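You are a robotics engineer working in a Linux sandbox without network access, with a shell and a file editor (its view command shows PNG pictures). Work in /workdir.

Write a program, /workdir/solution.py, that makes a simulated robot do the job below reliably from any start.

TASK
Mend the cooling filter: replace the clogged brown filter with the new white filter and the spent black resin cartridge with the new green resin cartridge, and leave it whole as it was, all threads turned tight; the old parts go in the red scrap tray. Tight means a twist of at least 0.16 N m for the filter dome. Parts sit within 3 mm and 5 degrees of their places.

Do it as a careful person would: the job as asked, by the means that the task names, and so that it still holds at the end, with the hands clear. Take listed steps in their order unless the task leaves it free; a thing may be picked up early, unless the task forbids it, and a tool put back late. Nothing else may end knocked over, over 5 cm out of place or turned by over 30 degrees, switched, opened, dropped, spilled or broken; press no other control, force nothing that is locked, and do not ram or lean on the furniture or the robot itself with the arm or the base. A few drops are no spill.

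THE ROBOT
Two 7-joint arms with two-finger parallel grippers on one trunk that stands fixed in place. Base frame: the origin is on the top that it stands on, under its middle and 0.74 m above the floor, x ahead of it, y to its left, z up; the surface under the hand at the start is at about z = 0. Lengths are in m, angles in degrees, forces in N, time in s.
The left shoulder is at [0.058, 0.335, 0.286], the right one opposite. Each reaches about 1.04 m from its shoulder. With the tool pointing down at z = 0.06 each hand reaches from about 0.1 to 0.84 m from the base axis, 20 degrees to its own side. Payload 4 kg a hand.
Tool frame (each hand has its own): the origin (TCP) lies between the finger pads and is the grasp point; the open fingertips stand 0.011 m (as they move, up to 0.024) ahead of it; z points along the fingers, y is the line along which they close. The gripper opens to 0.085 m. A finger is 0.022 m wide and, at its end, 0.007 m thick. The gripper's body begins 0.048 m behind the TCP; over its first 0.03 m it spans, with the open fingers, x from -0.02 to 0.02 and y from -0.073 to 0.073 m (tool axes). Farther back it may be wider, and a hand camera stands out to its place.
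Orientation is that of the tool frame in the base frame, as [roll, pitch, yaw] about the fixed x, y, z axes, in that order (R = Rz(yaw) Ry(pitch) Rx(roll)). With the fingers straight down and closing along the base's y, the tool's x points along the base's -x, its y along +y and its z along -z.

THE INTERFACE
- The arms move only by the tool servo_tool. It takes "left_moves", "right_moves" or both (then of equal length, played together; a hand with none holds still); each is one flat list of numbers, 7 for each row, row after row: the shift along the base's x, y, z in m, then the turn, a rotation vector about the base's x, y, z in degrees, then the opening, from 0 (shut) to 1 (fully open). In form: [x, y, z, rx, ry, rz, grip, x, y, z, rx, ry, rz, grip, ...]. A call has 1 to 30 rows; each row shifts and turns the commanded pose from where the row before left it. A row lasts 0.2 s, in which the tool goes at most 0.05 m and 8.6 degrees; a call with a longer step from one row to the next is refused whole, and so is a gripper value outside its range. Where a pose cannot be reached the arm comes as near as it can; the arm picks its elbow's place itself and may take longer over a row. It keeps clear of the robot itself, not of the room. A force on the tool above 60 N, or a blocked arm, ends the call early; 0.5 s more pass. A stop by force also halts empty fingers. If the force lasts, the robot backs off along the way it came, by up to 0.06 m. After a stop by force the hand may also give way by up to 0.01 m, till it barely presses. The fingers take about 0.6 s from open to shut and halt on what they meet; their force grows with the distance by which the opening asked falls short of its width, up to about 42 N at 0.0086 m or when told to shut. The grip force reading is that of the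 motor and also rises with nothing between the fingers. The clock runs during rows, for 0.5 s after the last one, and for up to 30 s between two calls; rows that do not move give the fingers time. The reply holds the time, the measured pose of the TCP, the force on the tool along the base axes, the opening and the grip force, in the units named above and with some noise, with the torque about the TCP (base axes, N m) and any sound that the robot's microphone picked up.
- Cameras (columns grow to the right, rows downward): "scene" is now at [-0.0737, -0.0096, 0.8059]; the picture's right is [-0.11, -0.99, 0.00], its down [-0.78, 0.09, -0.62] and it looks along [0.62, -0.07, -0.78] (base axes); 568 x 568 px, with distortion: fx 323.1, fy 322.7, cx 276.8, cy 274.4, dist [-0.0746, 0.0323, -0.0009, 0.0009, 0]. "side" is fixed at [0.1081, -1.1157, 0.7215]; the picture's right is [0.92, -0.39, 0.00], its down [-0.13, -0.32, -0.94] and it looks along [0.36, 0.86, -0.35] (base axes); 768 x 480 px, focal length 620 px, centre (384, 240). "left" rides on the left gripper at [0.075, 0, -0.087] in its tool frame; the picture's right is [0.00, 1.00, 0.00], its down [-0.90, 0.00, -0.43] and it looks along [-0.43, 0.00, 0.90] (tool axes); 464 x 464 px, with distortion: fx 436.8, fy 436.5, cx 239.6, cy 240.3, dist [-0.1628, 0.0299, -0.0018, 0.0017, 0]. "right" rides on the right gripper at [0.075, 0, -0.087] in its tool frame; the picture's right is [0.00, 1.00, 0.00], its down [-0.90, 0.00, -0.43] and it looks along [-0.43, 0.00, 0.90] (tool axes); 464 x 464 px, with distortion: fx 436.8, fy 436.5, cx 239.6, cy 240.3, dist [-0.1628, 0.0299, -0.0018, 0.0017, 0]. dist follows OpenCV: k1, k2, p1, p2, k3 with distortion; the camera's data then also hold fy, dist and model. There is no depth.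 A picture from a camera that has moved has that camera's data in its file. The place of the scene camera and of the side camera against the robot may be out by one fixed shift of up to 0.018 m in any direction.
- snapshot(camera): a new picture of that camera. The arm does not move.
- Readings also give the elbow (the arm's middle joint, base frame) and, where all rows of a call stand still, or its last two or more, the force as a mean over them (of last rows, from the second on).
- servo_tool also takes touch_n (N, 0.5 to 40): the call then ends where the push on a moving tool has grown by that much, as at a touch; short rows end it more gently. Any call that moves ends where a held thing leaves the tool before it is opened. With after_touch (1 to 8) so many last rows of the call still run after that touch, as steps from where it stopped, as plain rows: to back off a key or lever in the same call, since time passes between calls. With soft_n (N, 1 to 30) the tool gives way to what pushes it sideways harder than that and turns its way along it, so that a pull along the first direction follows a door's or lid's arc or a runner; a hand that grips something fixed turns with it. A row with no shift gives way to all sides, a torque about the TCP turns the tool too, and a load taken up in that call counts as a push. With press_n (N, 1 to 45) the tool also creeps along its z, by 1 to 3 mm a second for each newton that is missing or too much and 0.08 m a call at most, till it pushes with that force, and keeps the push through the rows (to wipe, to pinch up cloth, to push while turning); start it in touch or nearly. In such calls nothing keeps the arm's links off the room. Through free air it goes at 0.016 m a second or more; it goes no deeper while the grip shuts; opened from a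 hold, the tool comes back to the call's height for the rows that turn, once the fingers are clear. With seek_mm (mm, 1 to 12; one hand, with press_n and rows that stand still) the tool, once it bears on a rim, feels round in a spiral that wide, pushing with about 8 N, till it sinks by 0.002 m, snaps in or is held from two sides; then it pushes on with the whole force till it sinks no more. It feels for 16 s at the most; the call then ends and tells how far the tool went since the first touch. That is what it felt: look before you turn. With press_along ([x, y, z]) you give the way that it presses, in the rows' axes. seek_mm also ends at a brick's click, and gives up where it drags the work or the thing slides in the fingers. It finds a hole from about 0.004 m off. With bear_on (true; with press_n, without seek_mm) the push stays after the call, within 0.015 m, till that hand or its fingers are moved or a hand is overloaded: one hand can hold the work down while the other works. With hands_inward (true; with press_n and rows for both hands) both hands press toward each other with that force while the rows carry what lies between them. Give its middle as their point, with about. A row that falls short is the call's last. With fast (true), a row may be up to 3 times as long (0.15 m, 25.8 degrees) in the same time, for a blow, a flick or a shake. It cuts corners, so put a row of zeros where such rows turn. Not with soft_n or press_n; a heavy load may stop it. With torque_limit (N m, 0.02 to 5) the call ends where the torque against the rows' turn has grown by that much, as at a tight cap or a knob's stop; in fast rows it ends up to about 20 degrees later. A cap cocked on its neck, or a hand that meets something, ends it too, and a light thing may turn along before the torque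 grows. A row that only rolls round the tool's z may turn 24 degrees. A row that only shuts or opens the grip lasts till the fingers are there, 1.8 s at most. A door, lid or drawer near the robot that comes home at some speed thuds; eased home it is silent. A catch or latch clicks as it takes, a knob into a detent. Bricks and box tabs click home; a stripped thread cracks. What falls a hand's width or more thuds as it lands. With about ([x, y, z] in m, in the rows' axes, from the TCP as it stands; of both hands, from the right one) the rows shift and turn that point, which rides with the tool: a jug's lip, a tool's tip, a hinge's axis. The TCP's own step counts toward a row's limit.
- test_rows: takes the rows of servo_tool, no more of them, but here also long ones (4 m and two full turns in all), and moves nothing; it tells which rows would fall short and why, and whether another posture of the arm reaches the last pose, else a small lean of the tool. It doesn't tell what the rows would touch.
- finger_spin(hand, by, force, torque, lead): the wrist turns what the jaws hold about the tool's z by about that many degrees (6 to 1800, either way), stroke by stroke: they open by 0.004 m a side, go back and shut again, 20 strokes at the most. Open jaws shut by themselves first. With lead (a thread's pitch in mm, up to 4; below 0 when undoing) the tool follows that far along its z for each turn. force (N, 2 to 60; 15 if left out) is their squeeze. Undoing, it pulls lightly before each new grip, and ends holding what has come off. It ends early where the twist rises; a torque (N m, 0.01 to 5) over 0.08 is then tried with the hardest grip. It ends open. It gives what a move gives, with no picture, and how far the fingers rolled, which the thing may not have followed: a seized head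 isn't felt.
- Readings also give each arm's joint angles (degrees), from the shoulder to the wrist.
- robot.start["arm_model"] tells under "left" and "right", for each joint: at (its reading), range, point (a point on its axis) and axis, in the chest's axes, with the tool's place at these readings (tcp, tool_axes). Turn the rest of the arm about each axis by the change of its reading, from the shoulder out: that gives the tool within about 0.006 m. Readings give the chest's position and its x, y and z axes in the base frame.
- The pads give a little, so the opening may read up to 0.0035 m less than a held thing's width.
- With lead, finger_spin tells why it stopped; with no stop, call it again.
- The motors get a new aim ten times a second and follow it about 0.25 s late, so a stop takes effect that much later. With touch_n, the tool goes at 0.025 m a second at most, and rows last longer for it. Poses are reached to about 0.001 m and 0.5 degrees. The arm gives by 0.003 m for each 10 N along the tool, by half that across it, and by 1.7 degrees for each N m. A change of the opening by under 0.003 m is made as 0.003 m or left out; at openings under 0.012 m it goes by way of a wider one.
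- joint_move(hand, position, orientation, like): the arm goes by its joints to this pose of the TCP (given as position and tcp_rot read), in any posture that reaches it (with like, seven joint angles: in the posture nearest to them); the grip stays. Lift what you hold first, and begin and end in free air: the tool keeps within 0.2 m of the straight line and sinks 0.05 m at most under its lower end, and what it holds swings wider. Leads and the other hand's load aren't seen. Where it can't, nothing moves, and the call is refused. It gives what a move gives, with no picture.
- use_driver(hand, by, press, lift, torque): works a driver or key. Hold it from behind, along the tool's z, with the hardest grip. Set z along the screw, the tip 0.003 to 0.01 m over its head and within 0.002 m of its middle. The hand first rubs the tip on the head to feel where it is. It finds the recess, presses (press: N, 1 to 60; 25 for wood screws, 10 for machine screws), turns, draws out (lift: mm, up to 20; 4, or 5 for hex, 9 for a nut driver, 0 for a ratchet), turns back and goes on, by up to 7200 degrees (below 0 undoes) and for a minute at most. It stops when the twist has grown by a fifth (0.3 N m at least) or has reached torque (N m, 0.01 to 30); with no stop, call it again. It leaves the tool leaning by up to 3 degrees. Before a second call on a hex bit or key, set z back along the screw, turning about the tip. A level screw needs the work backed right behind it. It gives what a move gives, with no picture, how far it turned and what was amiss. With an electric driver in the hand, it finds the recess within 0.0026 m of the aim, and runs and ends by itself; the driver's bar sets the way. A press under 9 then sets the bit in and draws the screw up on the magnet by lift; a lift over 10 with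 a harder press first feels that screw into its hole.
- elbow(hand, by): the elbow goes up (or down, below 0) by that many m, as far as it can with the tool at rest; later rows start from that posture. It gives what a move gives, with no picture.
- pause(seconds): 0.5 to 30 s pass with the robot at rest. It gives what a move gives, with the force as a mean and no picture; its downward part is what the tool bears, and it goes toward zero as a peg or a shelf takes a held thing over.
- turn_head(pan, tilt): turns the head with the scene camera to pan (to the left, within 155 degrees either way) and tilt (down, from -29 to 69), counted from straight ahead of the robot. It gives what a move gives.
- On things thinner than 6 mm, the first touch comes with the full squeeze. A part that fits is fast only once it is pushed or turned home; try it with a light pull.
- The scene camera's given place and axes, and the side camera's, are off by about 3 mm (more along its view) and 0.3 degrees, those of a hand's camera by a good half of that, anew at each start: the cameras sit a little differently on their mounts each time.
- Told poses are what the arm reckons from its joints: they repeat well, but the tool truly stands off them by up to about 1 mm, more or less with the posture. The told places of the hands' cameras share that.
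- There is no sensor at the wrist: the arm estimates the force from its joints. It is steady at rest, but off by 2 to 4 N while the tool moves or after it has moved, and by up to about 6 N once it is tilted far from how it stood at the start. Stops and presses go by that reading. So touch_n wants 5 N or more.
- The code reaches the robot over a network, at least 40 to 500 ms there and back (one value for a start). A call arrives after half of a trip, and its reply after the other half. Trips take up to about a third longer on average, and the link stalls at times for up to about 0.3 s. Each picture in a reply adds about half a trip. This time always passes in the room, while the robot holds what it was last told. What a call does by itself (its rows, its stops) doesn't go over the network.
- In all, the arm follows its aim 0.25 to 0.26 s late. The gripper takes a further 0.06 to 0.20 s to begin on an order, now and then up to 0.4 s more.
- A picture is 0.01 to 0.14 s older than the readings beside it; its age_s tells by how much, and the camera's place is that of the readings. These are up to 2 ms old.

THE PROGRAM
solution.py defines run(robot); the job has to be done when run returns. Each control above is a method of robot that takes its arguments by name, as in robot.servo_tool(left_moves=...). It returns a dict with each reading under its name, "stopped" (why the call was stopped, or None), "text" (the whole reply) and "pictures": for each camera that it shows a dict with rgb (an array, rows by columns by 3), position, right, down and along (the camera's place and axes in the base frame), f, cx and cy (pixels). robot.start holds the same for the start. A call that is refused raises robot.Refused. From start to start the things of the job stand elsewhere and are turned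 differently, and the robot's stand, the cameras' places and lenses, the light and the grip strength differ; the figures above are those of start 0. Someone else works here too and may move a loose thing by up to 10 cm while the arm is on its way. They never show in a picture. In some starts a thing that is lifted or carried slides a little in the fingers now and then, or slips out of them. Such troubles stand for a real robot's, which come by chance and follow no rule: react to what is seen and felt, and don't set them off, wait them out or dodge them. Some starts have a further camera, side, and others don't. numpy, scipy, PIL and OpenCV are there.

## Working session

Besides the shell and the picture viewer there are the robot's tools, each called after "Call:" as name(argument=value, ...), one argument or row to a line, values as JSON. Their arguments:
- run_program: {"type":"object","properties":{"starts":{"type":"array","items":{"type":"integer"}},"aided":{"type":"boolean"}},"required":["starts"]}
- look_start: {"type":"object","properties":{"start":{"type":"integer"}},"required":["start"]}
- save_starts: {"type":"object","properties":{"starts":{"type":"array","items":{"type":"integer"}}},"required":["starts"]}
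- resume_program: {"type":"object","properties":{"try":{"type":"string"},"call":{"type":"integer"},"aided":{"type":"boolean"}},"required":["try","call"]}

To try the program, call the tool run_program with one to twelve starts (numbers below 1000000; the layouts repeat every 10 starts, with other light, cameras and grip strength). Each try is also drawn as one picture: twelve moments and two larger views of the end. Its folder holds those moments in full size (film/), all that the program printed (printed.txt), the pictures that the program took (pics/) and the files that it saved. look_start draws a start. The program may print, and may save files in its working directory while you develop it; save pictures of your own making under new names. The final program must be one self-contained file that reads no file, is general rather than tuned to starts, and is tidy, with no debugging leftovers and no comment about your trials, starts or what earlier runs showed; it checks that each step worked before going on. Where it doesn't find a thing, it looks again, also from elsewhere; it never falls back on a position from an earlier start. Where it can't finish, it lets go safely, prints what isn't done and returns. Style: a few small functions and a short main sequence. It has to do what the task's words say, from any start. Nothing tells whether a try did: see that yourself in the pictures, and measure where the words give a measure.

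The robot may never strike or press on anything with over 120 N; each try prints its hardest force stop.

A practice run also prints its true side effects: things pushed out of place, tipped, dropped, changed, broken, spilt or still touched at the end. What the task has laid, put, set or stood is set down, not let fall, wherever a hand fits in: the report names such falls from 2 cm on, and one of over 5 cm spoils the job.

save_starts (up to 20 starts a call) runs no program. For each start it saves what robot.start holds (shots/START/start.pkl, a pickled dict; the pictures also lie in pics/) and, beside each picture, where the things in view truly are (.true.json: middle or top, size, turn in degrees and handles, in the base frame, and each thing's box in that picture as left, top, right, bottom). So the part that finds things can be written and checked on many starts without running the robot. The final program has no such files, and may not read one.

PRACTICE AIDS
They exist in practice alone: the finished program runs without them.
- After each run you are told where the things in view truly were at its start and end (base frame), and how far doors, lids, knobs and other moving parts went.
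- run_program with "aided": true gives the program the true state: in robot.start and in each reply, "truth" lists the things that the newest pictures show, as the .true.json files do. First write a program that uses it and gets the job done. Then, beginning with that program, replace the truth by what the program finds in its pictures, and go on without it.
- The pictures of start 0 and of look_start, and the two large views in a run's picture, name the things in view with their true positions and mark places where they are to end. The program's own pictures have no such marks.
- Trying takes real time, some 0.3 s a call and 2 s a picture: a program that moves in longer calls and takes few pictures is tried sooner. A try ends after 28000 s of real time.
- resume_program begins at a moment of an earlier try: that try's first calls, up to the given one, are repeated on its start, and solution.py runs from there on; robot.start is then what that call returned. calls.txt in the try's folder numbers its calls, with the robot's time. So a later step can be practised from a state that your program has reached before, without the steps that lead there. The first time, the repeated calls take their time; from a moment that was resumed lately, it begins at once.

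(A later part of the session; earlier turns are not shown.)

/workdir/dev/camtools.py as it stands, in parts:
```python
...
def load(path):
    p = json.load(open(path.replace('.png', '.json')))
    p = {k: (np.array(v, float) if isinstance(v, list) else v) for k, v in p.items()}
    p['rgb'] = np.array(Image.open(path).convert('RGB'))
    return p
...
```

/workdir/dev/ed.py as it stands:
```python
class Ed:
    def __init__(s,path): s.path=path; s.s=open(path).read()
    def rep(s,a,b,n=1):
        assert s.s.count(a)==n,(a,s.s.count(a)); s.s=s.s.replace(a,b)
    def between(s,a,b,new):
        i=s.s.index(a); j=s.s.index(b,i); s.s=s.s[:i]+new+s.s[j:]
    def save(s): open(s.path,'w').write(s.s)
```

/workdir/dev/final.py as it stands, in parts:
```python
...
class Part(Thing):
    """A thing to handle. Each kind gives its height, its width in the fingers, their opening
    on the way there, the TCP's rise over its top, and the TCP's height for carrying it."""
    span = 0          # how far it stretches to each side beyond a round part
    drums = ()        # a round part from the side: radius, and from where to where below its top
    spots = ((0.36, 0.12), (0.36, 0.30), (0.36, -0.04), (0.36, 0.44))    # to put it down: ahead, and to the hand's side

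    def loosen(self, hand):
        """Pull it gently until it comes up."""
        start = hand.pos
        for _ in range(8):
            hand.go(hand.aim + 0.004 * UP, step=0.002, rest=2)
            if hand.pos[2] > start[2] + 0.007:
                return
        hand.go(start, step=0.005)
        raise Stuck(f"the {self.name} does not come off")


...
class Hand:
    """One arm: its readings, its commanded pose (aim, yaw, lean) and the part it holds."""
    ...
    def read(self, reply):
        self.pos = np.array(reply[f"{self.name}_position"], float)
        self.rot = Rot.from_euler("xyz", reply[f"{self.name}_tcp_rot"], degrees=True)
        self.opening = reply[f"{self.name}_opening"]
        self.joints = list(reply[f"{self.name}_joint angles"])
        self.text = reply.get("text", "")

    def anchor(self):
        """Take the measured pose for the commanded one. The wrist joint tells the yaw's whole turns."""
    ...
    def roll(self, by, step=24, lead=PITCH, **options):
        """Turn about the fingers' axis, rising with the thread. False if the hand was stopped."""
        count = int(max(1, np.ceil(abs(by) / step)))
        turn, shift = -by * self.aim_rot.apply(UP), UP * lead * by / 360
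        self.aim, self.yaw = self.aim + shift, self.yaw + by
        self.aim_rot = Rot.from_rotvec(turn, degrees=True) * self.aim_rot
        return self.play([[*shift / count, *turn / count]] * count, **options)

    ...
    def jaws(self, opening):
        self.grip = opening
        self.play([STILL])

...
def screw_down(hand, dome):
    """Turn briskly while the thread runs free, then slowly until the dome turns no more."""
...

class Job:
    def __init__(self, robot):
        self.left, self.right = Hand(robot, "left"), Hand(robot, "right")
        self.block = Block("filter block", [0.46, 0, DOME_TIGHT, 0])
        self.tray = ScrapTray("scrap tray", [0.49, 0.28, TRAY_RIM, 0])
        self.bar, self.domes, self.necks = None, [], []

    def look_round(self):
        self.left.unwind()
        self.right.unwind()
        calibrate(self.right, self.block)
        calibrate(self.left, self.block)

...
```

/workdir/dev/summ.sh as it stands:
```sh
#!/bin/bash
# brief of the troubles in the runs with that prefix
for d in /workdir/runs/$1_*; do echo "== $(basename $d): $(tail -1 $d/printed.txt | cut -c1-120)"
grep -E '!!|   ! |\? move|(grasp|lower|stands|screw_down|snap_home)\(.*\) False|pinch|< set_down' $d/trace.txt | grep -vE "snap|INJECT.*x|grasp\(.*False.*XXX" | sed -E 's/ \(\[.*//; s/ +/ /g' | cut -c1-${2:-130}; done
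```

```bash
cd /workdir && bash dev/summ.sh 034 120 | grep -v "heard: pop"; echo; awk '/> screw_down\(L/,/< bring\(L/' runs/034_start21040/trace.txt | sed -E 's/, \[(-?[0-9]+, ){6}-?[0-9]+\]//' | cut -c1-150; ls runs/034_start21040
```

```text
== 034_start10829: The cooling filter is mended.
 104.7 ? move retried left 1 [0.42 0.38 0.32] [0.4198 0.3807 0.3203] (0, 0)
== 034_start109828: The cooling filter is mended.
== 034_start120939: The cooling filter is mended.
== 034_start21040: The cooling filter is mended.
 325.8 ! left ['stopped in row 6 (left hand): the held thing left the tool; the commanded pose is now the measured one']
== 034_start32151: The cooling filter is mended.
== 034_start43262: The cooling filter is mended.
 354.4 ? move retried left 1 [0.3361 0.049 0.28 ] [0.3369 0.0487 0.2796] (np.float64(0.0), 0)
== 034_start5374: The cooling filter is mended.
 845.2 = grasp(R locking bar) False [ 0.3374 -0.4018 0.0333] -0.1 0.0432
== 034_start54373: The cooling filter is mended.
== 034_start65484: The cooling filter is mended.
== 034_start76595: The cooling filter is mended.
 781.1 ! right ['stopped in row 6 (right hand): the held thing left the tool; the commanded pose is now the measured one
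== 034_start87606: The cooling filter is mended.
== 034_start98717: The cooling filter is mended.

 766.7   > screw_down(L dome)
 778.4     roll -230 True gained 230.0 [0.4564 0.0056 0.1639] ([-5.6, 3.4, 0.3], 0.28)
 791.4     roll -230 True gained 230.0 [0.4565 0.0055 0.1616] ([-4.0, 2.7, -0.9], 0.17)
 803.4     roll -230 True gained 230.0 [0.457  0.006  0.1591] ([-1.4, 2.7, 0.8], 0.17)
 814.5     roll -230 True gained 230.0 [0.4564 0.0055 0.1573] ([-5.2, 1.6, -0.4], -0.05)
 825.3     roll -105 True gained 105.0 [0.4548 0.0056 0.1556] ([-5.3, 1.8, 1.4], 0.07)
 832.8     roll -27 True gained 27.0 [0.4551 0.0061 0.1553] ([-4.6, 0.9, 1.0], 0.16)
 842.1     roll -27 False gained 26.4 [0.4556 0.006  0.1553] ([-2.0, -1.0, 1.0], 0.24)
 843.3     roll -27 False gained -0.1 [0.4556 0.006  0.1553] ([-1.3, -1.3, 1.1], 0.16)
 843.3   < screw_down(L dome) True [0.4556 0.006  0.1553] 106.7 0.0397 ([-1.3, -1.3, 1.1], 0.16)
 848.8   = measure(dome) [ 0.4567  0.0061  0.1512 67.6013] q 0.69 pic 82
 848.8   = stands(L dome) True [0.4553 0.0065 0.2806] 67.6 0.0621 ([-0.6, -0.3, -0.6], 0.15)
 848.8 < bring(L dome) None [0.4553 0.0065 0.2806] 67.6 0.0621 ([-0.6, -0.3, -0.6], 0.15)
calls.txt
film
film.png
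pics
pics.json
printed.txt
solution.py
trace.txt
```

```bash
cd /workdir && f() { sed -E 's/, \[(-?[0-9]+, ){6}-?[0-9]+\]//' | cut -c1-170; }; grep -B4 -A14 "left the tool" runs/034_start21040/trace.txt | f; echo; grep -B4 -A16 "left the tool" runs/034_start76595/trace.txt | f; echo; grep -B5 -A6 "grasp(R locking bar) False" runs/034_start5374/trace.txt | f; echo; grep -h -c "" runs/034_*/trace.txt | tr '\n' ' '; python3 - <<'EOF'
import re,glob
for d in sorted(glob.glob('/workdir/runs/034_*')):
    t=open(d+'/trace.txt').read()
    out=[]
    for seg in re.findall(r'> screw_down.*?< screw_down',t,re.S):
        out.append(round(sum(float(g) for g in re.findall(r'gained (-?[\d.]+)',seg))))
    print(d[-12:],out,end='; ')
EOF
```

```text
 261.0     = measure(dome) [ 0.4567  0.0062  0.1512 67.6013] q 0.71 pic 30
 266.6     = grasp(L dome) True [0.4565 0.0061 0.1544] 67.6 0.04 ([-0.3, -0.7, 1.1], -0.1)
 324.1     = feel(L 0.18) False [0.4574 0.0068 0.1789] 265.0 0.0391 ([-1.2, -1.7, -0.8], 0.04)
 324.1     = loosen(dome L) None [0.4574 0.0068 0.1789] 265.0 0.0391 ([-1.2, -1.7, -0.8], 0.04)
 325.8        ! left ['stopped in row 6 (left hand): the held thing left the tool; the commanded pose is now the measured one']
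 333.6     = find(dome) [ 0.457   0.0064  0.16   67.6013] q 0.98 pic 31
 343.2     = feel(L 0.165) False [0.4577 0.0069 0.1655] 67.6 0.0623 ([-0.2, -2.1, 0.1], 0.19)
 343.2     = measure(dome) [ 0.4564  0.0064  0.1607 67.6013] q 0.73 pic 32
 346.5     = grasp(L dome) True [0.4565 0.0062 0.1668] 67.6 0.0397 ([-0.1, -2.1, 0.3], 0.15)
 350.0     = loosen(dome L) None [0.4564 0.0062 0.1744] 67.6 0.0397 ([-0.1, -1.1, -0.4], -0.03)
 350.0     = loosen(dome L) None [0.4564 0.0062 0.1744] 67.6 0.0397 ([-0.1, -1.1, -0.4], -0.03)
 352.0   < take(L dome) None [0.456  0.006  0.2809] 67.6 0.0397 ([-0.3, -0.3, -0.3], -0.06)
 354.9   = bare_spot(L) [0.336  0.1871 0.113  0.    ] [0.3705 0.12   0.3405] 0.0 0.0397 ([0.2, -0.7, -0.7], 0.11)
 366.1   = feel(L 0.158) False [0.3354 0.1871 0.1581] 0.0 0.0397 ([-0.3, 0.1, -0.5], 0.08)
 366.1   = in_hand(L) [0.3354 0.187  0.1518 0.    ] [0.3354 0.1871 0.1581] 0.0 0.0397 ([-0.3, 0.1, -0.5], 0.08) q 0.73 pic 34
 371.6   = feel(L 0.10600000000000001) True [0.3367 0.1874 0.1194] 0.3 0.0397 ([-0.8, -0.7, 1.8], 0.11)
 371.6   = in_hand(L) [0.3367 0.1875 0.1139 0.3   ] [0.3367 0.1874 0.1194] 0.3 0.0397 ([-0.8, -0.7, 1.8], 0.11) q 0.5 pic 35
 371.6   = lower(L [0.336  0.1871 0.113  0.    ]) True [0.3367 0.1874 0.1194] 0.3 0.0397 ([-0.8, -0.7, 1.8], 0.11)
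 376.9   = measure(dome) [0.3371 0.1874 0.1138 0.    ] q 0.7 pic 37

 770.1     = feel(R 0.03511782882442237) False [ 0.333  -0.3994  0.0344] -0.2 0.0432 ([-0.3, 0.2, -1.5], 0.04)
 770.1     = measure(locking bar) [ 0.3319 -0.3995  0.0356 -0.148 ] q 0.61 pic 81
 774.8     = grasp(R locking bar) True [ 0.3321 -0.3988  0.0367] -0.1 0.024 ([1.6, 0.2, -0.6], -0.18)
 779.5     = loosen(locking bar R) None [ 0.3322 -0.3988  0.0481] -0.1 0.024 ([0.6, 0.6, -1.6], -0.28)
 781.1        ! right ['stopped in row 6 (right hand): the held thing left the tool; the commanded pose is now the measured one']
 784.4     = find(locking bar) [ 0.3303 -0.4006  0.034   0.5703] q 0.92 pic 82
 796.5     = feel(R 0.035) False [ 0.33   -0.4004  0.035 ] 0.6 0.0428 ([0.5, 0.3, -0.8], 0.03)
 796.5     = measure(locking bar) [ 0.3303 -0.4008  0.0343  0.5666] q 0.66 pic 83
 798.8     = grasp(R locking bar) True [ 0.3301 -0.4007  0.0352] 0.6 0.024 ([0.5, 0.3, -1.0], 0.02)
 801.7     = loosen(locking bar R) None [ 0.3302 -0.401   0.0433] 0.6 0.024 ([0.7, 0.5, -1.5], -0.22)
 804.2   < take(R locking bar) None [ 0.3303 -0.4001  0.2407] 0.6 0.024 ([-0.2, -0.8, -2.1], 0.0)
 807.2   = find(filter block) [  0.4779   0.0089   0.151  -18.9084] q 0.93 pic 84
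 807.2   = post_spot(filter block R) [  0.4779   0.0089   0.167  -18.9084] [ 0.5203 -0.0053  0.2399] -19.2 0.024 ([0.5, -1.2, -2.6], -0.2)
 813.4   = feel(R 0.20800000000000002) False [0.4778 0.0093 0.2081] -18.9 0.024 ([0.5, -1.0, 0.1], -0.05)
 813.4   = in_hand(R) [  0.4779   0.0095   0.2076 -18.9086] [0.4778 0.0093 0.2081] -18.9 0.024 ([0.5, -1.0, 0.1], -0.05) q 0.59 pic 85
 818.5   = feel(R 0.156) True [0.4778 0.0092 0.1677] -18.9 0.024 ([0.3, 0.2, -0.4], 0.03)
 818.5   = in_hand(R) [  0.4777   0.0092   0.1684 -18.9783] [0.4778 0.0092 0.1677] -18.9 0.024 ([0.3, 0.2, -0.4], 0.03) q 0.28 pic 86
 818.5   = lower(R [  0.4779   0.0089   0.167  -18.9084]) True [0.4778 0.0092 0.1677] -18.9 0.024 ([0.3, 0.2, -0.4], 0.03)
 818.5   > snap_home(R locking bar)
 820.5     = press(R 15) None [0.4778 0.0092 0.1676] -18.9 0.024 ([-2.5, -3.2, 14.8], 0.02)
 822.2     = press(R 25) None [0.4777 0.0092 0.1674] -18.9 0.024 ([-4.3, -5.2, 23.3], 0.02)

 829.2 > bring(R locking bar)
 829.2   > take(R locking bar)
 832.5     = find(locking bar) [ 0.3374 -0.4016  0.0327 -0.1164] q 0.79 pic 81
 845.2     = feel(R 0.03369722395496669) False [ 0.3374 -0.4018  0.0333] -0.1 0.0432 ([1.3, 1.2, 0.2], 0.02)
 845.2     = measure(locking bar) None q 0.01 pic 82
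 845.2     = grasp(R locking bar) False [ 0.3374 -0.4018  0.0333] -0.1 0.0432 ([1.3, 1.2, 0.2], 0.02)
 849.5     = find(locking bar) [ 0.3528 -0.3386  0.0327  0.7026] q 0.85 pic 83
 852.7     = find(locking bar) [ 0.3522 -0.3401  0.0327  0.6901] q 0.79 pic 84
 867.9     = feel(R 0.03369722395496669) False [ 0.3519 -0.3405  0.0338] 0.7 0.0432 ([2.1, 1.7, 1.9], 0.09)
 867.9     = measure(locking bar) [ 0.3521 -0.3395  0.0331  0.6935] q 0.64 pic 85
 873.4     = grasp(R locking bar) True [ 0.3527 -0.3401  0.0345] 0.7 0.024 ([1.9, 1.9, 4.2], 0.15)
 876.7     = loosen(locking bar R) None [ 0.3527 -0.3393  0.0423] 0.7 0.024 ([1.6, 1.6, 0.7], 0.16)

232 230 231 238 231 229 236 231 233 237 228 229 4_start10829 [1081, 1079]; _start109828 [1080, 1083]; _start120939 [1082, 1078]; 4_start21040 [1081, 1078]; 4_start32151 [1081, 1078]; 4_start43262 [1078, 1080]; 34_start5374 [1082, 1081]; 4_start54373 [1078, 1081]; 4_start65484 [1082, 1080]; 4_start76595 [1080, 1080]; 4_start87606 [1080, 1080]; 4_start98717 [1077, 1081]; 
```

```bash
cd /workdir && grep -E " 84[2-6]\.[0-9] s" runs/034_start21040/calls.txt; cd dev && cat > exp5.py <<'EOF'

def run(robot):
    h = Hand(robot, "left"); h.grip = 0
    def state(tag):
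        r = robot.pause(seconds=0.6); h.read(r)
        s = robot.snapshot(camera="left")
        yaws = [(t["name"][:12], t["yaw"]) for t in s.get("truth", []) if "centre" in t and ("block" in t["name"] or "dome" in t["name"] and t["centre"][1] > -0.05)]
        print(tag, "hand", round(r["left_tcp_rot"][2], 1), "twist", r["left_wrist_torque"][2], yaws)
    h.jaws(0.05); h.anchor(); state("open")
    h.jaws(0); state("shut")
    for k in range(6):
        h.roll(-0.5, lead=0); state(f"in {k}")
    h.jaws(0.05); h.anchor(); state("open")
    h.jaws(0); state("shut")
    for k in range(8):
        h.roll(0.6, lead=0); state(f"out {k}")
    h.jaws(0.05); state("open")
EOF
cat final.py exp5.py > ../solution.py
```

```text
458 842.1 s servo_tool
459 843.3 s servo_tool
460 844.6 s servo_tool
461 846.7 s servo_tool
```

Call:
resume_program(
  try="034_start21040",
  call=459,
  aided=true,
)

```text
start 21040: the program ran to its end; ended at 896 s after 57 calls; force stops 0; side effects: none; picture: runs/035_start21040/film.png
truly, at the start (base frame, m): cooling filter block middle [0.486, -0.047, 0.074], turned 112.0 degrees; new white filter middle [0.466, -0.336, 0.047], turned 68.0 degrees; new green resin cartridge middle [0.493, -0.269, 0.047], turned 68.0 degrees; filter dome middle [0.501, -0.105, 0.095], turned 112.0 degrees; filter dome middle [0.455, 0.006, 0.095], turned 112.0 degrees; yellow locking bar middle [0.478, -0.05, 0.148], turned 112.0 degrees; clogged brown filter middle [0.501, -0.105, 0.081], turned 112.0 degrees; spent black resin cartridge middle [0.455, 0.006, 0.081], turned 112.0 degrees; red scrap tray top [0.516, 0.221, 0.004], turned 91.0 degrees; red scrap tray middle [0.516, 0.221, 0.018], turned 91.0 degrees; spares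 tray middle [0.48, -0.302, 0.007], turned 68.0 degrees; cooling filter leaflet middle [0.17, -0.056, 0.133], turned 87.0 degrees
truly, at the end (base frame, m): cooling filter block middle [0.486, -0.047, 0.074], turned 112.0 degrees; new white filter middle [0.501, -0.106, 0.081], turned 96.0 degrees; new green resin cartridge middle [0.456, 0.005, 0.081], turned 91.0 degrees; filter dome middle [0.501, -0.106, 0.095], turned -168.0 degrees; filter dome middle [0.456, 0.005, 0.095], turned -169.0 degrees; yellow locking bar middle [0.339, -0.453, 0.017], turned 90.0 degrees; clogged brown filter middle [0.514, 0.264, 0.047], turned 84.0 degrees; spent black resin cartridge middle [0.518, 0.174, 0.047], turned 86.0 degrees; red scrap tray top [0.516, 0.22, 0.004], turned 91.0 degrees; red scrap tray middle [0.516, 0.22, 0.018], turned 91.0 degrees; cooling filter leaflet middle [0.17, -0.056, 0.133], turned 87.0 degrees; spares tray middle [0.48, -0.302, 0.007], turned 68.0 degrees; reflector plate middle [0.305, 0.124, -0.183], turned 180.0 degrees; plate tray middle [0.305, 0.2, -0.197], turned 90.0 degrees
open hand -73.3 twist 0.12 [('cooling filt', 112.0), ('filter dome', -172.0)]
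shut hand -73.3 twist 0.14 [('cooling filt', 112.0), ('filter dome', -172.0)]
in 0 hand -73.4 twist 0.38 [('cooling filt', 112.0), ('filter dome', -172.0)]
in 1 hand -73.4 twist 0.71 [('cooling filt', 112.0), ('filter dome', -172.0)]
in 2 hand -73.4 twist 0.94 [('cooling filt', 112.0), ('filter dome', -173.0)]
in 3 hand -73.6 twist 1.19 [('cooling filt', 112.0), ('filter dome', -173.0)]
in 4 hand -73.8 twist 1.21 [('cooling filt', 112.0), ('filter dome', -173.0)]
in 5 hand -74.4 twist 1.24 [('cooling filt', 112.0), ('filter dome', -173.0)]
open hand -76.4 twist 0.1 [('cooling filt', 112.0), ('filter dome', -173.0)]
shut hand -76.4 twist 0.11 [('cooling filt', 112.0), ('filter dome', -173.0)]
out 0 hand -76.3 twist -0.16 [('cooling filt', 112.0), ('filter dome', -173.0)]
out 1 hand -75.8 twist -0.15 [('cooling filt', 112.0), ('filter dome', -172.0)]
out 2 hand -75.3 twist -0.21 [('cooling filt', 112.0), ('filter dome', -172.0)]
out 3 hand -74.8 twist -0.2 [('cooling filt', 112.0), ('filter dome', -171.0)]
out 4 hand -73.9 twist -0.21 [('cooling filt', 112.0), ('filter dome', -170.0)]
out 5 hand -73.3 twist -0.19 [('cooling filt', 112.0), ('filter dome', -170.0)]
out 6 hand -72.8 twist -0.19 [('cooling filt', 112.0), ('filter dome', -169.0)]
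out 7 hand -72.3 twist -0.19 [('cooling filt', 112.0), ('filter dome', -169.0)]
open hand -71.8 twist 0.09 [('cooling filt', 112.0), ('filter dome', -169.0)]
```

```bash
cd /workdir/dev && python3 - <<'EOF'
from ed import Ed
e=Ed('final.py')
e.rep('''class Job:
    def __init__(self, robot):
''','''class Job:
    """The steps in their order. A pose given to a thing here only tells where the looking begins."""

    def __init__(self, robot):
''')
e.rep('''    spots = ((0.36, 0.12), (0.36, 0.30), (0.36, -0.04), (0.36, 0.44))    # to put it down: ahead, and to the hand's side
''','''    # Where to look for room to put it down: how far ahead, and how far to the hand's side.
    spots = ((0.36, 0.12), (0.36, 0.30), (0.36, -0.04), (0.36, 0.44))
''')
e.save()
EOF
python3 -m pyflakes final.py 2>&1 | head; grep -nE "open\(|trace|_say|truth|print\(|start [0-9]|trial" final.py; awk 'length>125{print FILENAME": "FNR": "length}' final.py; diff final.py final_v4.py; cp final.py ../solution.py; python3 -c "import ast;ast.parse(open('/workdir/solution.py').read())"; wc -l ../solution.py
```

```text
python3.13: No module named pyflakes
210:        def misses(trial):
211:            pixels = [view.project(placed(curve[:, :3], trial)) for view, curve in zip(views, curves)]
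941:        print("The cooling filter is mended.")
943:        print(f"Stopped: {trouble}. Not done: {'; '.join(what for what, _ in steps)}.")
final.py: 399: 126
final.py: 585: 128
final.py: 612: 129
309,310c309
<     # Where to look for room to put it down: how far ahead, and how far to the hand's side.
<     spots = ((0.36, 0.12), (0.36, 0.30), (0.36, -0.04), (0.36, 0.44))
---
>     spots = ((0.36, 0.12), (0.36, 0.30), (0.36, -0.04), (0.36, 0.44))    # to put it down: ahead, and to the hand's side
866,867d864
<     """The steps in their order. A pose given to a thing here only tells where the looking begins."""
< 
945 ../solution.py
```

Call:
run_program(
  starts=[201450,312561,423672,534783,645894,756905,867016,978127,189238,290349,401453,512567],
)

```text
start 201450: the program ran to its end; ended at 1032 s after 517 calls; force stops 0; side effects: none; picture: runs/036_start201450/film.png
truly, at the start (base frame, m): cooling filter block middle [0.486, -0.047, 0.074], turned 112.0 degrees; new white filter middle [0.466, -0.336, 0.047], turned 68.0 degrees; new green resin cartridge middle [0.493, -0.269, 0.047], turned 68.0 degrees; filter dome middle [0.501, -0.105, 0.095], turned 112.0 degrees; filter dome middle [0.455, 0.006, 0.095], turned 112.0 degrees; yellow locking bar middle [0.478, -0.05, 0.148], turned 112.0 degrees; clogged brown filter middle [0.501, -0.105, 0.081], turned 112.0 degrees; spent black resin cartridge middle [0.455, 0.006, 0.081], turned 112.0 degrees; red scrap tray top [0.516, 0.221, 0.004], turned 91.0 degrees; red scrap tray middle [0.516, 0.221, 0.018], turned 91.0 degrees; spares tray middle [0.48, -0.302, 0.007], turned 68.0 degrees; cooling filter leaflet middle [0.17, -0.056, 0.133], turned 87.0 degrees
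truly, at the end (base frame, m): cooling filter block middle [0.486, -0.048, 0.074], turned 112.0 degrees; new white filter middle [0.501, -0.107, 0.081], turned 90.0 degrees; new green resin cartridge middle [0.455, 0.004, 0.081], turned 90.0 degrees; filter dome middle [0.501, -0.106, 0.095], turned -162.0 degrees; filter dome middle [0.456, 0.005, 0.095], turned -14.0 degrees; yellow locking bar middle [0.479, -0.051, 0.148], turned 112.0 degrees; clogged brown filter middle [0.512, 0.265, 0.047], turned 92.0 degrees; spent black resin cartridge middle [0.516, 0.175, 0.047], turned 90.0 degrees; red scrap tray top [0.516, 0.22, 0.004], turned 91.0 degrees; spares tray middle [0.48, -0.302, 0.007], turned 68.0 degrees; red scrap tray middle [0.516, 0.22, 0.018], turned 91.0 degrees
The cooling filter is mended.

start 312561: the program ran to its end; ended at 802 s after 500 calls; force stops 0; side effects: none; picture: runs/036_start312561/film.png
truly, at the start (base frame, m): cooling filter block middle [0.508, 0.051, 0.074], turned 65.0 degrees; new white filter middle [0.491, -0.268, 0.047], turned 110.0 degrees; new green resin cartridge middle [0.467, -0.2, 0.047], turned 110.0 degrees; filter dome middle [0.475, 0.0, 0.095], turned 65.0 degrees; filter dome middle [0.527, 0.108, 0.095], turned 65.0 degrees; yellow locking bar middle [0.501, 0.054, 0.148], turned 65.0 degrees; clogged brown filter middle [0.475, 0.0, 0.081], turned 65.0 degrees; spent black resin cartridge middle [0.527, 0.108, 0.081], turned 65.0 degrees; red scrap tray top [0.488, 0.308, 0.004], turned 80.0 degrees; spares tray middle [0.479, -0.234, 0.007], turned 110.0 degrees; red scrap tray middle [0.488, 0.308, 0.018], turned 80.0 degrees; cooling filter leaflet middle [0.178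, -0.02, 0.133], turned 90.0 degrees
truly, at the end (base frame, m): cooling filter block middle [0.507, 0.051, 0.074], turned 65.0 degrees; new white filter middle [0.475, 0.0, 0.081], turned 84.0 degrees; new green resin cartridge middle [0.526, 0.109, 0.081], turned 84.0 degrees; filter dome middle [0.475, 0.0, 0.095], turned 101.0 degrees; filter dome middle [0.526, 0.109, 0.095], turned -111.0 degrees; yellow locking bar middle [0.5, 0.055, 0.148], turned 65.0 degrees; clogged brown filter middle [0.494, 0.353, 0.047], turned 80.0 degrees; spent black resin cartridge middle [0.482, 0.264, 0.047], turned 80.0 degrees; red scrap tray top [0.488, 0.308, 0.004], turned 80.0 degrees; red scrap tray middle [0.488, 0.308, 0.018], turned 80.0 degrees; spares tray middle [0.479, -0.234, 0.007], turned 110.0 degrees
The cooling filter is mended.

start 423672: the program ran to its end; ended at 1028 s after 522 calls; force stops 0; side effects: none; picture: runs/036_start423672/film.png
truly, at the start (base frame, m): cooling filter block middle [0.481, -0.067, 0.074], turned 56.0 degrees; new white filter middle [0.438, -0.368, 0.047], turned 96.0 degrees; new green resin cartridge middle [0.43, -0.296, 0.047], turned 96.0 degrees; filter dome middle [0.441, -0.112, 0.095], turned 56.0 degrees; filter dome middle [0.507, -0.012, 0.095], turned 56.0 degrees; yellow locking bar middle [0.474, -0.062, 0.148], turned 56.0 degrees; clogged brown filter middle [0.441, -0.112, 0.081], turned 56.0 degrees; spent black resin cartridge middle [0.507, -0.012, 0.081], turned 56.0 degrees; red scrap tray top [0.503, 0.22, 0.004], turned 112.0 degrees; red scrap tray middle [0.503, 0.22, 0.018], turned 112.0 degrees; spares tray middle [0.434, -0.332, 0.007], turned 96.0 degrees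; cooling filter leaflet middle [0.176, -0.028, 0.133], turned 93.0 degrees
truly, at the end (base frame, m): cooling filter block middle [0.48, -0.068, 0.074], turned 56.0 degrees; new white filter middle [0.439, -0.113, 0.081], turned 64.0 degrees; new green resin cartridge middle [0.506, -0.013, 0.081], turned 63.0 degrees; filter dome middle [0.44, -0.113, 0.095], turned 79.0 degrees; filter dome middle [0.507, -0.014, 0.095], turned -130.0 degrees; yellow locking bar middle [0.473, -0.063, 0.148], turned 56.0 degrees; clogged brown filter middle [0.486, 0.263, 0.047], turned 112.0 degrees; spent black resin cartridge middle [0.52, 0.18, 0.047], turned 112.0 degrees; red scrap tray top [0.503, 0.22, 0.004], turned 112.0 degrees; spares tray middle [0.434, -0.332, 0.007], turned 96.0 degrees; red scrap tray middle [0.503, 0.22, 0.018], turned 112.0 degrees
The cooling filter is mended.

start 534783: the program ran to its end; ended at 1089 s after 595 calls; force stops 0; side effects: none; picture: runs/036_start534783/film.png
truly, at the start (base frame, m): cooling filter block middle [0.472, 0.068, 0.074], turned 97.0 degrees; new white filter middle [0.527, -0.225, 0.047], turned 103.0 degrees; new green resin cartridge middle [0.511, -0.155, 0.047], turned 103.0 degrees; filter dome middle [0.472, 0.007, 0.095], turned 97.0 degrees; filter dome middle [0.457, 0.126, 0.095], turned 97.0 degrees; yellow locking bar middle [0.465, 0.067, 0.148], turned 97.0 degrees; clogged brown filter middle [0.472, 0.007, 0.081], turned 97.0 degrees; spent black resin cartridge middle [0.457, 0.126, 0.081], turned 97.0 degrees; red scrap tray top [0.446, 0.311, 0.004], turned 87.0 degrees; red scrap tray middle [0.446, 0.311, 0.018], turned 87.0 degrees; cooling filter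 leaflet middle [0.171, 0.054, 0.133], turned 89.0 degrees; spares tray middle [0.519, -0.19, 0.007], turned 103.0 degrees
truly, at the end (base frame, m): cooling filter block middle [0.472, 0.068, 0.074], turned 98.0 degrees; new white filter middle [0.472, 0.007, 0.081], turned 110.0 degrees; new green resin cartridge middle [0.455, 0.126, 0.081], turned 109.0 degrees; filter dome middle [0.472, 0.007, 0.095], turned 171.0 degrees; filter dome middle [0.456, 0.126, 0.095], turned -45.0 degrees; yellow locking bar middle [0.464, 0.067, 0.148], turned 98.0 degrees; clogged brown filter middle [0.447, 0.356, 0.047], turned 97.0 degrees; spent black resin cartridge middle [0.443, 0.267, 0.047], turned 97.0 degrees; red scrap tray top [0.446, 0.311, 0.004], turned 87.0 degrees; red scrap tray middle [0.446, 0.311, 0.018], turned 87.0 degrees; spares tray middle [0.519, -0.19, 0.007], turned 103.0 degrees
The cooling filter is mended.

start 645894: the program ran to its end; ended at 962 s after 582 calls; force stops 0; side effects: none; picture: runs/036_start645894/film.png
truly, at the start (base frame, m): cooling filter block middle [0.455, 0.029, 0.074], turned 92.0 degrees; new white filter middle [0.502, -0.248, 0.047], turned 85.0 degrees; new green resin cartridge middle [0.508, -0.176, 0.047], turned 85.0 degrees; filter dome middle [0.45, -0.031, 0.095], turned 92.0 degrees; filter dome middle [0.445, 0.089, 0.095], turned 92.0 degrees; yellow locking bar middle [0.447, 0.029, 0.148], turned 92.0 degrees; clogged brown filter middle [0.45, -0.031, 0.081], turned 92.0 degrees; spent black resin cartridge middle [0.445, 0.089, 0.081], turned 92.0 degrees; red scrap tray top [0.436, 0.318, 0.004], turned 98.0 degrees; spares tray middle [0.505, -0.212, 0.007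], turned 85.0 degrees; red scrap tray middle [0.436, 0.318, 0.018], turned 98.0 degrees; cooling filter leaflet middle [0.176, -0.043, 0.133], turned 91.0 degrees
truly, at the end (base frame, m): cooling filter block middle [0.456, 0.03, 0.074], turned 92.0 degrees; new white filter middle [0.45, -0.03, 0.081], turned 85.0 degrees; new green resin cartridge middle [0.445, 0.09, 0.081], turned -144.0 degrees; filter dome middle [0.451, -0.03, 0.095], turned 158.0 degrees; filter dome middle [0.445, 0.09, 0.095], turned -56.0 degrees; yellow locking bar middle [0.448, 0.03, 0.148], turned 93.0 degrees; clogged brown filter middle [0.431, 0.363, 0.047], turned 106.0 degrees; spent black resin cartridge middle [0.443, 0.275, 0.047], turned 98.0 degrees; red scrap tray top [0.436, 0.318, 0.004], turned 98.0 degrees; red scrap tray middle [0.436, 0.318, 0.018], turned 98.0 degrees; spares tray middle [0.505, -0.212, 0.007], turned 85.0 degrees
The cooling filter is mended.

start 756905: the program ran to its end; ended at 925 s after 495 calls; force stops 0; side effects: none; picture: runs/036_start756905/film.png
truly, at the start (base frame, m): cooling filter block middle [0.485, 0.007, 0.074], turned 71.0 degrees; new white filter middle [0.481, -0.279, 0.047], turned 78.0 degrees; new green resin cartridge middle [0.496, -0.209, 0.047], turned 78.0 degrees; filter dome middle [0.458, -0.047, 0.095], turned 71.0 degrees; filter dome middle [0.497, 0.067, 0.095], turned 71.0 degrees; yellow locking bar middle [0.478, 0.01, 0.148], turned 71.0 degrees; clogged brown filter middle [0.458, -0.047, 0.081], turned 71.0 degrees; spent black resin cartridge middle [0.497, 0.067, 0.081], turned 71.0 degrees; red scrap tray top [0.503, 0.33, 0.004], turned 63.0 degrees; red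 scrap tray middle [0.503, 0.33, 0.018], turned 63.0 degrees; cooling filter leaflet middle [0.171, 0.017, 0.133], turned 86.0 degrees; spares tray middle [0.488, -0.244, 0.007], turned 78.0 degrees
truly, at the end (base frame, m): cooling filter block middle [0.485, 0.007, 0.074], turned 71.0 degrees; new white filter middle [0.457, -0.046, 0.081], turned 59.0 degrees; new green resin cartridge middle [0.497, 0.066, 0.081], turned 59.0 degrees; filter dome middle [0.458, -0.047, 0.095], turned 114.0 degrees; filter dome middle [0.497, 0.067, 0.095], turned -97.0 degrees; yellow locking bar middle [0.477, 0.01, 0.148], turned 71.0 degrees; clogged brown filter middle [0.524, 0.369, 0.047], turned 62.0 degrees; spent black resin cartridge middle [0.482, 0.29, 0.047], turned 62.0 degrees; red scrap tray top [0.503, 0.33, 0.004], turned 63.0 degrees; red scrap tray middle [0.503, 0.33, 0.018], turned 63.0 degrees; spares tray middle [0.488, -0.244, 0.007], turned 78.0 degrees
The cooling filter is mended.

start 867016: the program ran to its end; ended at 930 s after 498 calls; force stops 0; side effects: none; picture: runs/036_start867016/film.png
truly, at the start (base frame, m): cooling filter block middle [0.491, -0.026, 0.074], turned 96.0 degrees; new white filter middle [0.53, -0.328, 0.047], turned 109.0 degrees; new green resin cartridge middle [0.507, -0.26, 0.047], turned 109.0 degrees; filter dome middle [0.49, -0.087, 0.095], turned 96.0 degrees; filter dome middle [0.477, 0.033, 0.095], turned 96.0 degrees; yellow locking bar middle [0.484, -0.027, 0.148], turned 96.0 degrees; clogged brown filter middle [0.49, -0.087, 0.081], turned 96.0 degrees; spent black resin cartridge middle [0.477, 0.033, 0.081], turned 96.0 degrees; red scrap tray top [0.542,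 0.227, 0.004], turned 102.0 degrees; red scrap tray middle [0.542, 0.227, 0.018], turned 102.0 degrees; spares tray middle [0.518, -0.294, 0.007], turned 109.0 degrees; cooling filter leaflet middle [0.177, -0.003, 0.133], turned 88.0 degrees
truly, at the end (base frame, m): cooling filter block middle [0.492, -0.026, 0.074], turned 96.0 degrees; new white filter middle [0.49, -0.086, 0.081], turned 115.0 degrees; new green resin cartridge middle [0.477, 0.033, 0.081], turned 115.0 degrees; filter dome middle [0.49, -0.087, 0.095], turned 164.0 degrees; filter dome middle [0.477, 0.033, 0.095], turned -49.0 degrees; yellow locking bar middle [0.484, -0.027, 0.148], turned 96.0 degrees; clogged brown filter middle [0.532, 0.273, 0.047], turned 101.0 degrees; spent black resin cartridge middle [0.552, 0.184, 0.047], turned 101.0 degrees; red scrap tray top [0.542, 0.227, 0.004], turned 102.0 degrees; spares tray middle [0.518, -0.294, 0.007], turned 109.0 degrees; red scrap tray middle [0.542, 0.227, 0.018], turned 102.0 degrees
The cooling filter is mended.

start 978127: the program ran to its end; ended at 874 s after 507 calls; force stops 0; side effects: none; picture: runs/036_start978127/film.png
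truly, at the start (base frame, m): cooling filter block middle [0.474, 0.065, 0.074], turned 108.0 degrees; new white filter middle [0.496, -0.241, 0.047], turned 102.0 degrees; new green resin cartridge middle [0.481, -0.171, 0.047], turned 102.0 degrees; filter dome middle [0.485, 0.006, 0.095], turned 108.0 degrees; filter dome middle [0.448, 0.12, 0.095], turned 108.0 degrees; yellow locking bar middle [0.466, 0.063, 0.148], turned 108.0 degrees; clogged brown filter middle [0.485, 0.006, 0.081], turned 108.0 degrees; spent black resin cartridge middle [0.448, 0.12, 0.081], turned 108.0 degrees; red scrap tray top [0.498, 0.327, 0.004], turned 104.0 degrees; red scrap tray middle [0.498, 0.327, 0.018], turned 104.0 degrees; spares tray middle [0.488, -0.206, 0.007], turned 102.0 degrees; cooling filter leaflet middle [0.176, 0.022, 0.133], turned 95.0 degrees
truly, at the end (base frame, m): cooling filter block middle [0.474, 0.066, 0.074], turned 108.0 degrees; new white filter middle [0.485, 0.006, 0.081], turned 120.0 degrees; new green resin cartridge middle [0.448, 0.12, 0.081], turned 119.0 degrees; filter dome middle [0.485, 0.006, 0.095], turned -172.0 degrees; filter dome middle [0.448, 0.12, 0.095], turned -18.0 degrees; yellow locking bar middle [0.467, 0.063, 0.148], turned 108.0 degrees; clogged brown filter middle [0.487, 0.371, 0.047], turned 104.0 degrees; spent black resin cartridge middle [0.509, 0.285, 0.047], turned 105.0 degrees; red scrap tray top [0.498, 0.327, 0.004], turned 104.0 degrees; red scrap tray middle [0.498, 0.327, 0.018], turned 104.0 degrees; spares tray middle [0.489, -0.206, 0.007], turned 102.0 degrees
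The cooling filter is mended.

start 189238: the program ran to its end; ended at 832 s after 504 calls; force stops 0; side effects: none; picture: runs/036_start189238/film.png
truly, at the start (base frame, m): cooling filter block middle [0.453, -0.095, 0.074], turned 99.0 degrees; new white filter middle [0.539, -0.374, 0.047], turned 95.0 degrees; new green resin cartridge middle [0.532, -0.303, 0.047], turned 95.0 degrees; filter dome middle [0.455, -0.155, 0.095], turned 99.0 degrees; filter dome middle [0.436, -0.037, 0.095], turned 99.0 degrees; yellow locking bar middle [0.445, -0.096, 0.148], turned 99.0 degrees; clogged brown filter middle [0.455, -0.155, 0.081], turned 99.0 degrees; spent black resin cartridge middle [0.436, -0.037, 0.081], turned 99.0 degrees; red scrap tray top [0.536, 0.214, 0.004], turned 91.0 degrees; red scrap tray middle [0.536, 0.214, 0.018], turned 91.0 degrees; spares tray middle [0.536, -0.338, 0.007], turned 95.0 degrees; cooling filter leaflet middle [0.174, -0.021, 0.133], turned 92.0 degrees
truly, at the end (base frame, m): cooling filter block middle [0.453, -0.096, 0.074], turned 99.0 degrees; new white filter middle [0.454, -0.157, 0.081], turned 104.0 degrees; new green resin cartridge middle [0.435, -0.038, 0.081], turned 104.0 degrees; filter dome middle [0.454, -0.156, 0.095], turned 169.0 degrees; filter dome middle [0.435, -0.038, 0.095], turned -45.0 degrees; yellow locking bar middle [0.445, -0.097, 0.148], turned 99.0 degrees; clogged brown filter middle [0.533, 0.258, 0.047], turned 98.0 degrees; spent black resin cartridge middle [0.536, 0.166, 0.047], turned 98.0 degrees; red scrap tray top [0.536, 0.214, 0.004], turned 91.0 degrees; spares tray middle [0.536, -0.338, 0.007], turned 95.0 degrees; red scrap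 tray middle [0.536, 0.214, 0.018], turned 91.0 degrees
The cooling filter is mended.

start 290349: the program ran to its end; ended at 1019 s after 495 calls; force stops 0; side effects: none; picture: runs/036_start290349/film.png
truly, at the start (base frame, m): cooling filter block middle [0.493, -0.09, 0.074], turned 56.0 degrees; new white filter middle [0.488, -0.365, 0.047], turned 80.0 degrees; new green resin cartridge middle [0.501, -0.294, 0.047], turned 80.0 degrees; filter dome middle [0.453, -0.135, 0.095], turned 56.0 degrees; filter dome middle [0.519, -0.035, 0.095], turned 56.0 degrees; yellow locking bar middle [0.486, -0.085, 0.148], turned 56.0 degrees; clogged brown filter middle [0.453, -0.135, 0.081], turned 56.0 degrees; spent black resin cartridge middle [0.519, -0.035, 0.081], turned 56.0 degrees; red scrap tray top [0.441, 0.199, 0.004], turned 64.0 degrees; red scrap tray middle [0.441, 0.199, 0.018], turned 64.0 degrees; spares tray middle [0.494, -0.329, 0.007], turned 80.0 degrees; cooling filter leaflet middle [0.178, -0.043, 0.133], turned 94.0 degrees
truly, at the end (base frame, m): cooling filter block middle [0.493, -0.09, 0.074], turned 56.0 degrees; new white filter middle [0.453, -0.136, 0.081], turned 46.0 degrees; new green resin cartridge middle [0.519, -0.035, 0.081], turned 46.0 degrees; filter dome middle [0.453, -0.136, 0.095], turned 86.0 degrees; filter dome middle [0.519, -0.036, 0.095], turned -116.0 degrees; yellow locking bar middle [0.486, -0.086, 0.148], turned 56.0 degrees; clogged brown filter middle [0.458, 0.239, 0.047], turned 64.0 degrees; spent black resin cartridge middle [0.42, 0.158, 0.047], turned 59.0 degrees; red scrap tray top [0.441, 0.199, 0.004], turned 64.0 degrees; spares tray middle [0.494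, -0.329, 0.007], turned 80.0 degrees; red scrap tray middle [0.441, 0.199, 0.018], turned 64.0 degrees
The cooling filter is mended.

start 401453: the program ran to its end; ended at 816 s after 507 calls; force stops 0; side effects: none; picture: runs/036_start401453/film.png
truly, at the start (base frame, m): cooling filter block middle [0.472, 0.068, 0.074], turned 97.0 degrees; new white filter middle [0.527, -0.225, 0.047], turned 103.0 degrees; new green resin cartridge middle [0.511, -0.155, 0.047], turned 103.0 degrees; filter dome middle [0.472, 0.007, 0.095], turned 97.0 degrees; filter dome middle [0.457, 0.126, 0.095], turned 97.0 degrees; yellow locking bar middle [0.465, 0.067, 0.148], turned 97.0 degrees; clogged brown filter middle [0.472, 0.007, 0.081], turned 97.0 degrees; spent black resin cartridge middle [0.457, 0.126, 0.081], turned 97.0 degrees; red scrap tray top [0.446, 0.311, 0.004], turned 87.0 degrees; spares tray middle [0.519, -0.19, 0.007], turned 103.0 degrees; red scrap tray middle [0.446, 0.311, 0.018], turned 87.0 degrees; cooling filter leaflet middle [0.171, 0.054, 0.133], turned 89.0 degrees
truly, at the end (base frame, m): cooling filter block middle [0.472, 0.068, 0.074], turned 98.0 degrees; new white filter middle [0.471, 0.007, 0.081], turned 110.0 degrees; new green resin cartridge middle [0.455, 0.126, 0.081], turned 110.0 degrees; filter dome middle [0.472, 0.007, 0.095], turned 166.0 degrees; filter dome middle [0.455, 0.126, 0.095], turned -45.0 degrees; yellow locking bar middle [0.464, 0.066, 0.148], turned 98.0 degrees; clogged brown filter middle [0.448, 0.356, 0.047], turned 87.0 degrees; spent black resin cartridge middle [0.442, 0.266, 0.047], turned 86.0 degrees; red scrap tray top [0.446, 0.311, 0.004], turned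 87.0 degrees; red scrap tray middle [0.446, 0.311, 0.018], turned 87.0 degrees; spares tray middle [0.519, -0.19, 0.007], turned 103.0 degrees
The cooling filter is mended.

start 512567: the program ran to its end; ended at 837 s after 491 calls; force stops 0; side effects: none; picture: runs/036_start512567/film.png
truly, at the start (base frame, m): cooling filter block middle [0.474, 0.065, 0.074], turned 108.0 degrees; new white filter middle [0.496, -0.241, 0.047], turned 102.0 degrees; new green resin cartridge middle [0.481, -0.171, 0.047], turned 102.0 degrees; filter dome middle [0.485, 0.006, 0.095], turned 108.0 degrees; filter dome middle [0.448, 0.12, 0.095], turned 108.0 degrees; yellow locking bar middle [0.466, 0.063, 0.148], turned 108.0 degrees; clogged brown filter middle [0.485, 0.006, 0.081], turned 108.0 degrees; spent black resin cartridge middle [0.448, 0.12, 0.081], turned 108.0 degrees; red scrap tray top [0.498, 0.327, 0.004], turned 104.0 degrees; spares tray middle [0.488, -0.206, 0.007], turned 102.0 degrees; red scrap tray middle [0.498, 0.327, 0.018], turned 104.0 degrees; cooling filter leaflet middle [0.176, 0.022, 0.133], turned 95.0 degrees
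truly, at the end (base frame, m): cooling filter block middle [0.474, 0.066, 0.074], turned 108.0 degrees; new white filter middle [0.485, 0.007, 0.081], turned 119.0 degrees; new green resin cartridge middle [0.448, 0.121, 0.081], turned 119.0 degrees; filter dome middle [0.485, 0.006, 0.095], turned -175.0 degrees; filter dome middle [0.447, 0.12, 0.095], turned -23.0 degrees; yellow locking bar middle [0.466, 0.063, 0.148], turned 108.0 degrees; clogged brown filter middle [0.487, 0.37, 0.047], turned 105.0 degrees; spent black resin cartridge middle [0.509, 0.282, 0.047], turned 105.0 degrees; red scrap tray top [0.498, 0.327, 0.004], turned 104.0 degrees; red scrap tray middle [0.498, 0.327, 0.018], turned 104.0 degrees; spares tray middle [0.489, -0.206, 0.007], turned 102.0 degrees
The cooling filter is mended.
```

```bash
cd /workdir && cmp solution.py dev/final.py && echo same; ls runs/036_start534783/pics | sed -n 1,6p; for d in runs/036_*; do echo -n "$(basename $d | cut -c10-):$(grep -c snapshot $d/calls.txt) "; done; echo; python3 - <<'EOF'
import json,glob,os,difflib,numpy as np
def seq(d):
    out=[]
    for f in sorted(glob.glob(d+'/pics/*.json')):
        b=os.path.basename(f)
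        if 'true' in b or b.startswith('000'): continue
        j=json.load(open(f)); p=j['position']
        out.append((b[:-5], b.split('_')[1][0]+f"{round(p[2]/0.04)}", np.round(p,2).tolist()))
    return out
ref=seq('runs/036_start756905')
for d in sorted(glob.glob('runs/036_*')):
    s=seq(d)
    if len(s)<=len(ref)+1: continue
    print(d[-6:],len(s),len(ref))
    for op,a,b,c,e in difflib.SequenceMatcher(None,[x[1] for x in ref],[x[1] for x in s],autojunk=False).get_opcodes():
        if (e-c)-(b-a)>=2: print('   extra',s[c][0],'..',s[e-1][0],(e-c)-(b-a))
EOF
```

```text
same
000_left.json
000_left.png
000_right.json
000_right.png
000_scene.json
000_scene.png
189238:87 201450:92 290349:87 312561:87 401453:89 423672:90 512567:87 534783:111 645894:102 756905:86 867016:87 978127:87 
201450 92 86
   extra 029_left .. 034_left 3
   extra 399_right .. 402_right 2
401453 89 86
423672 90 86
   extra 399_right .. 412_right 3
534783 111 86
   extra 320_left .. 408_left 22
645894 102 86
   extra 356_right .. 416_right 14
```

```bash
cd /workdir && python3 - <<'EOF'
import glob,os
from PIL import Image,ImageDraw
def sheet(run,lo,hi,n):
    fs=[f for f in sorted(glob.glob(f'runs/{run}/pics/*.png')) if lo<=int(os.path.basename(f)[:3])<=hi]
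    if len(fs)>n: fs=[fs[round(i*(len(fs)-1)/(n-1))] for i in range(n)]
    return [(run[9:]+' '+os.path.basename(f)[:-4],f) for f in fs]
items=sheet('036_start534783',305,410,16)+sheet('036_start645894',340,420,16)+sheet('036_start423672',392,420,8)+sheet('036_start201450',22,36,4)+sheet('036_start201450',392,410,4)
W=200; im=Image.new('RGB',(8*W,((len(items)+7)//8)*W))
for k,(t,f) in enumerate(items):
    p=Image.open(f).convert('RGB').resize((W,W)); d=ImageDraw.Draw(p); d.rectangle([0,0,125,12],fill='black'); d.text((2,0),t,fill='yellow'); im.paste(p,(k%8*W,k//8*W))
im.save('/tmp/v.png')
EOF
```

```text
(no output)
```

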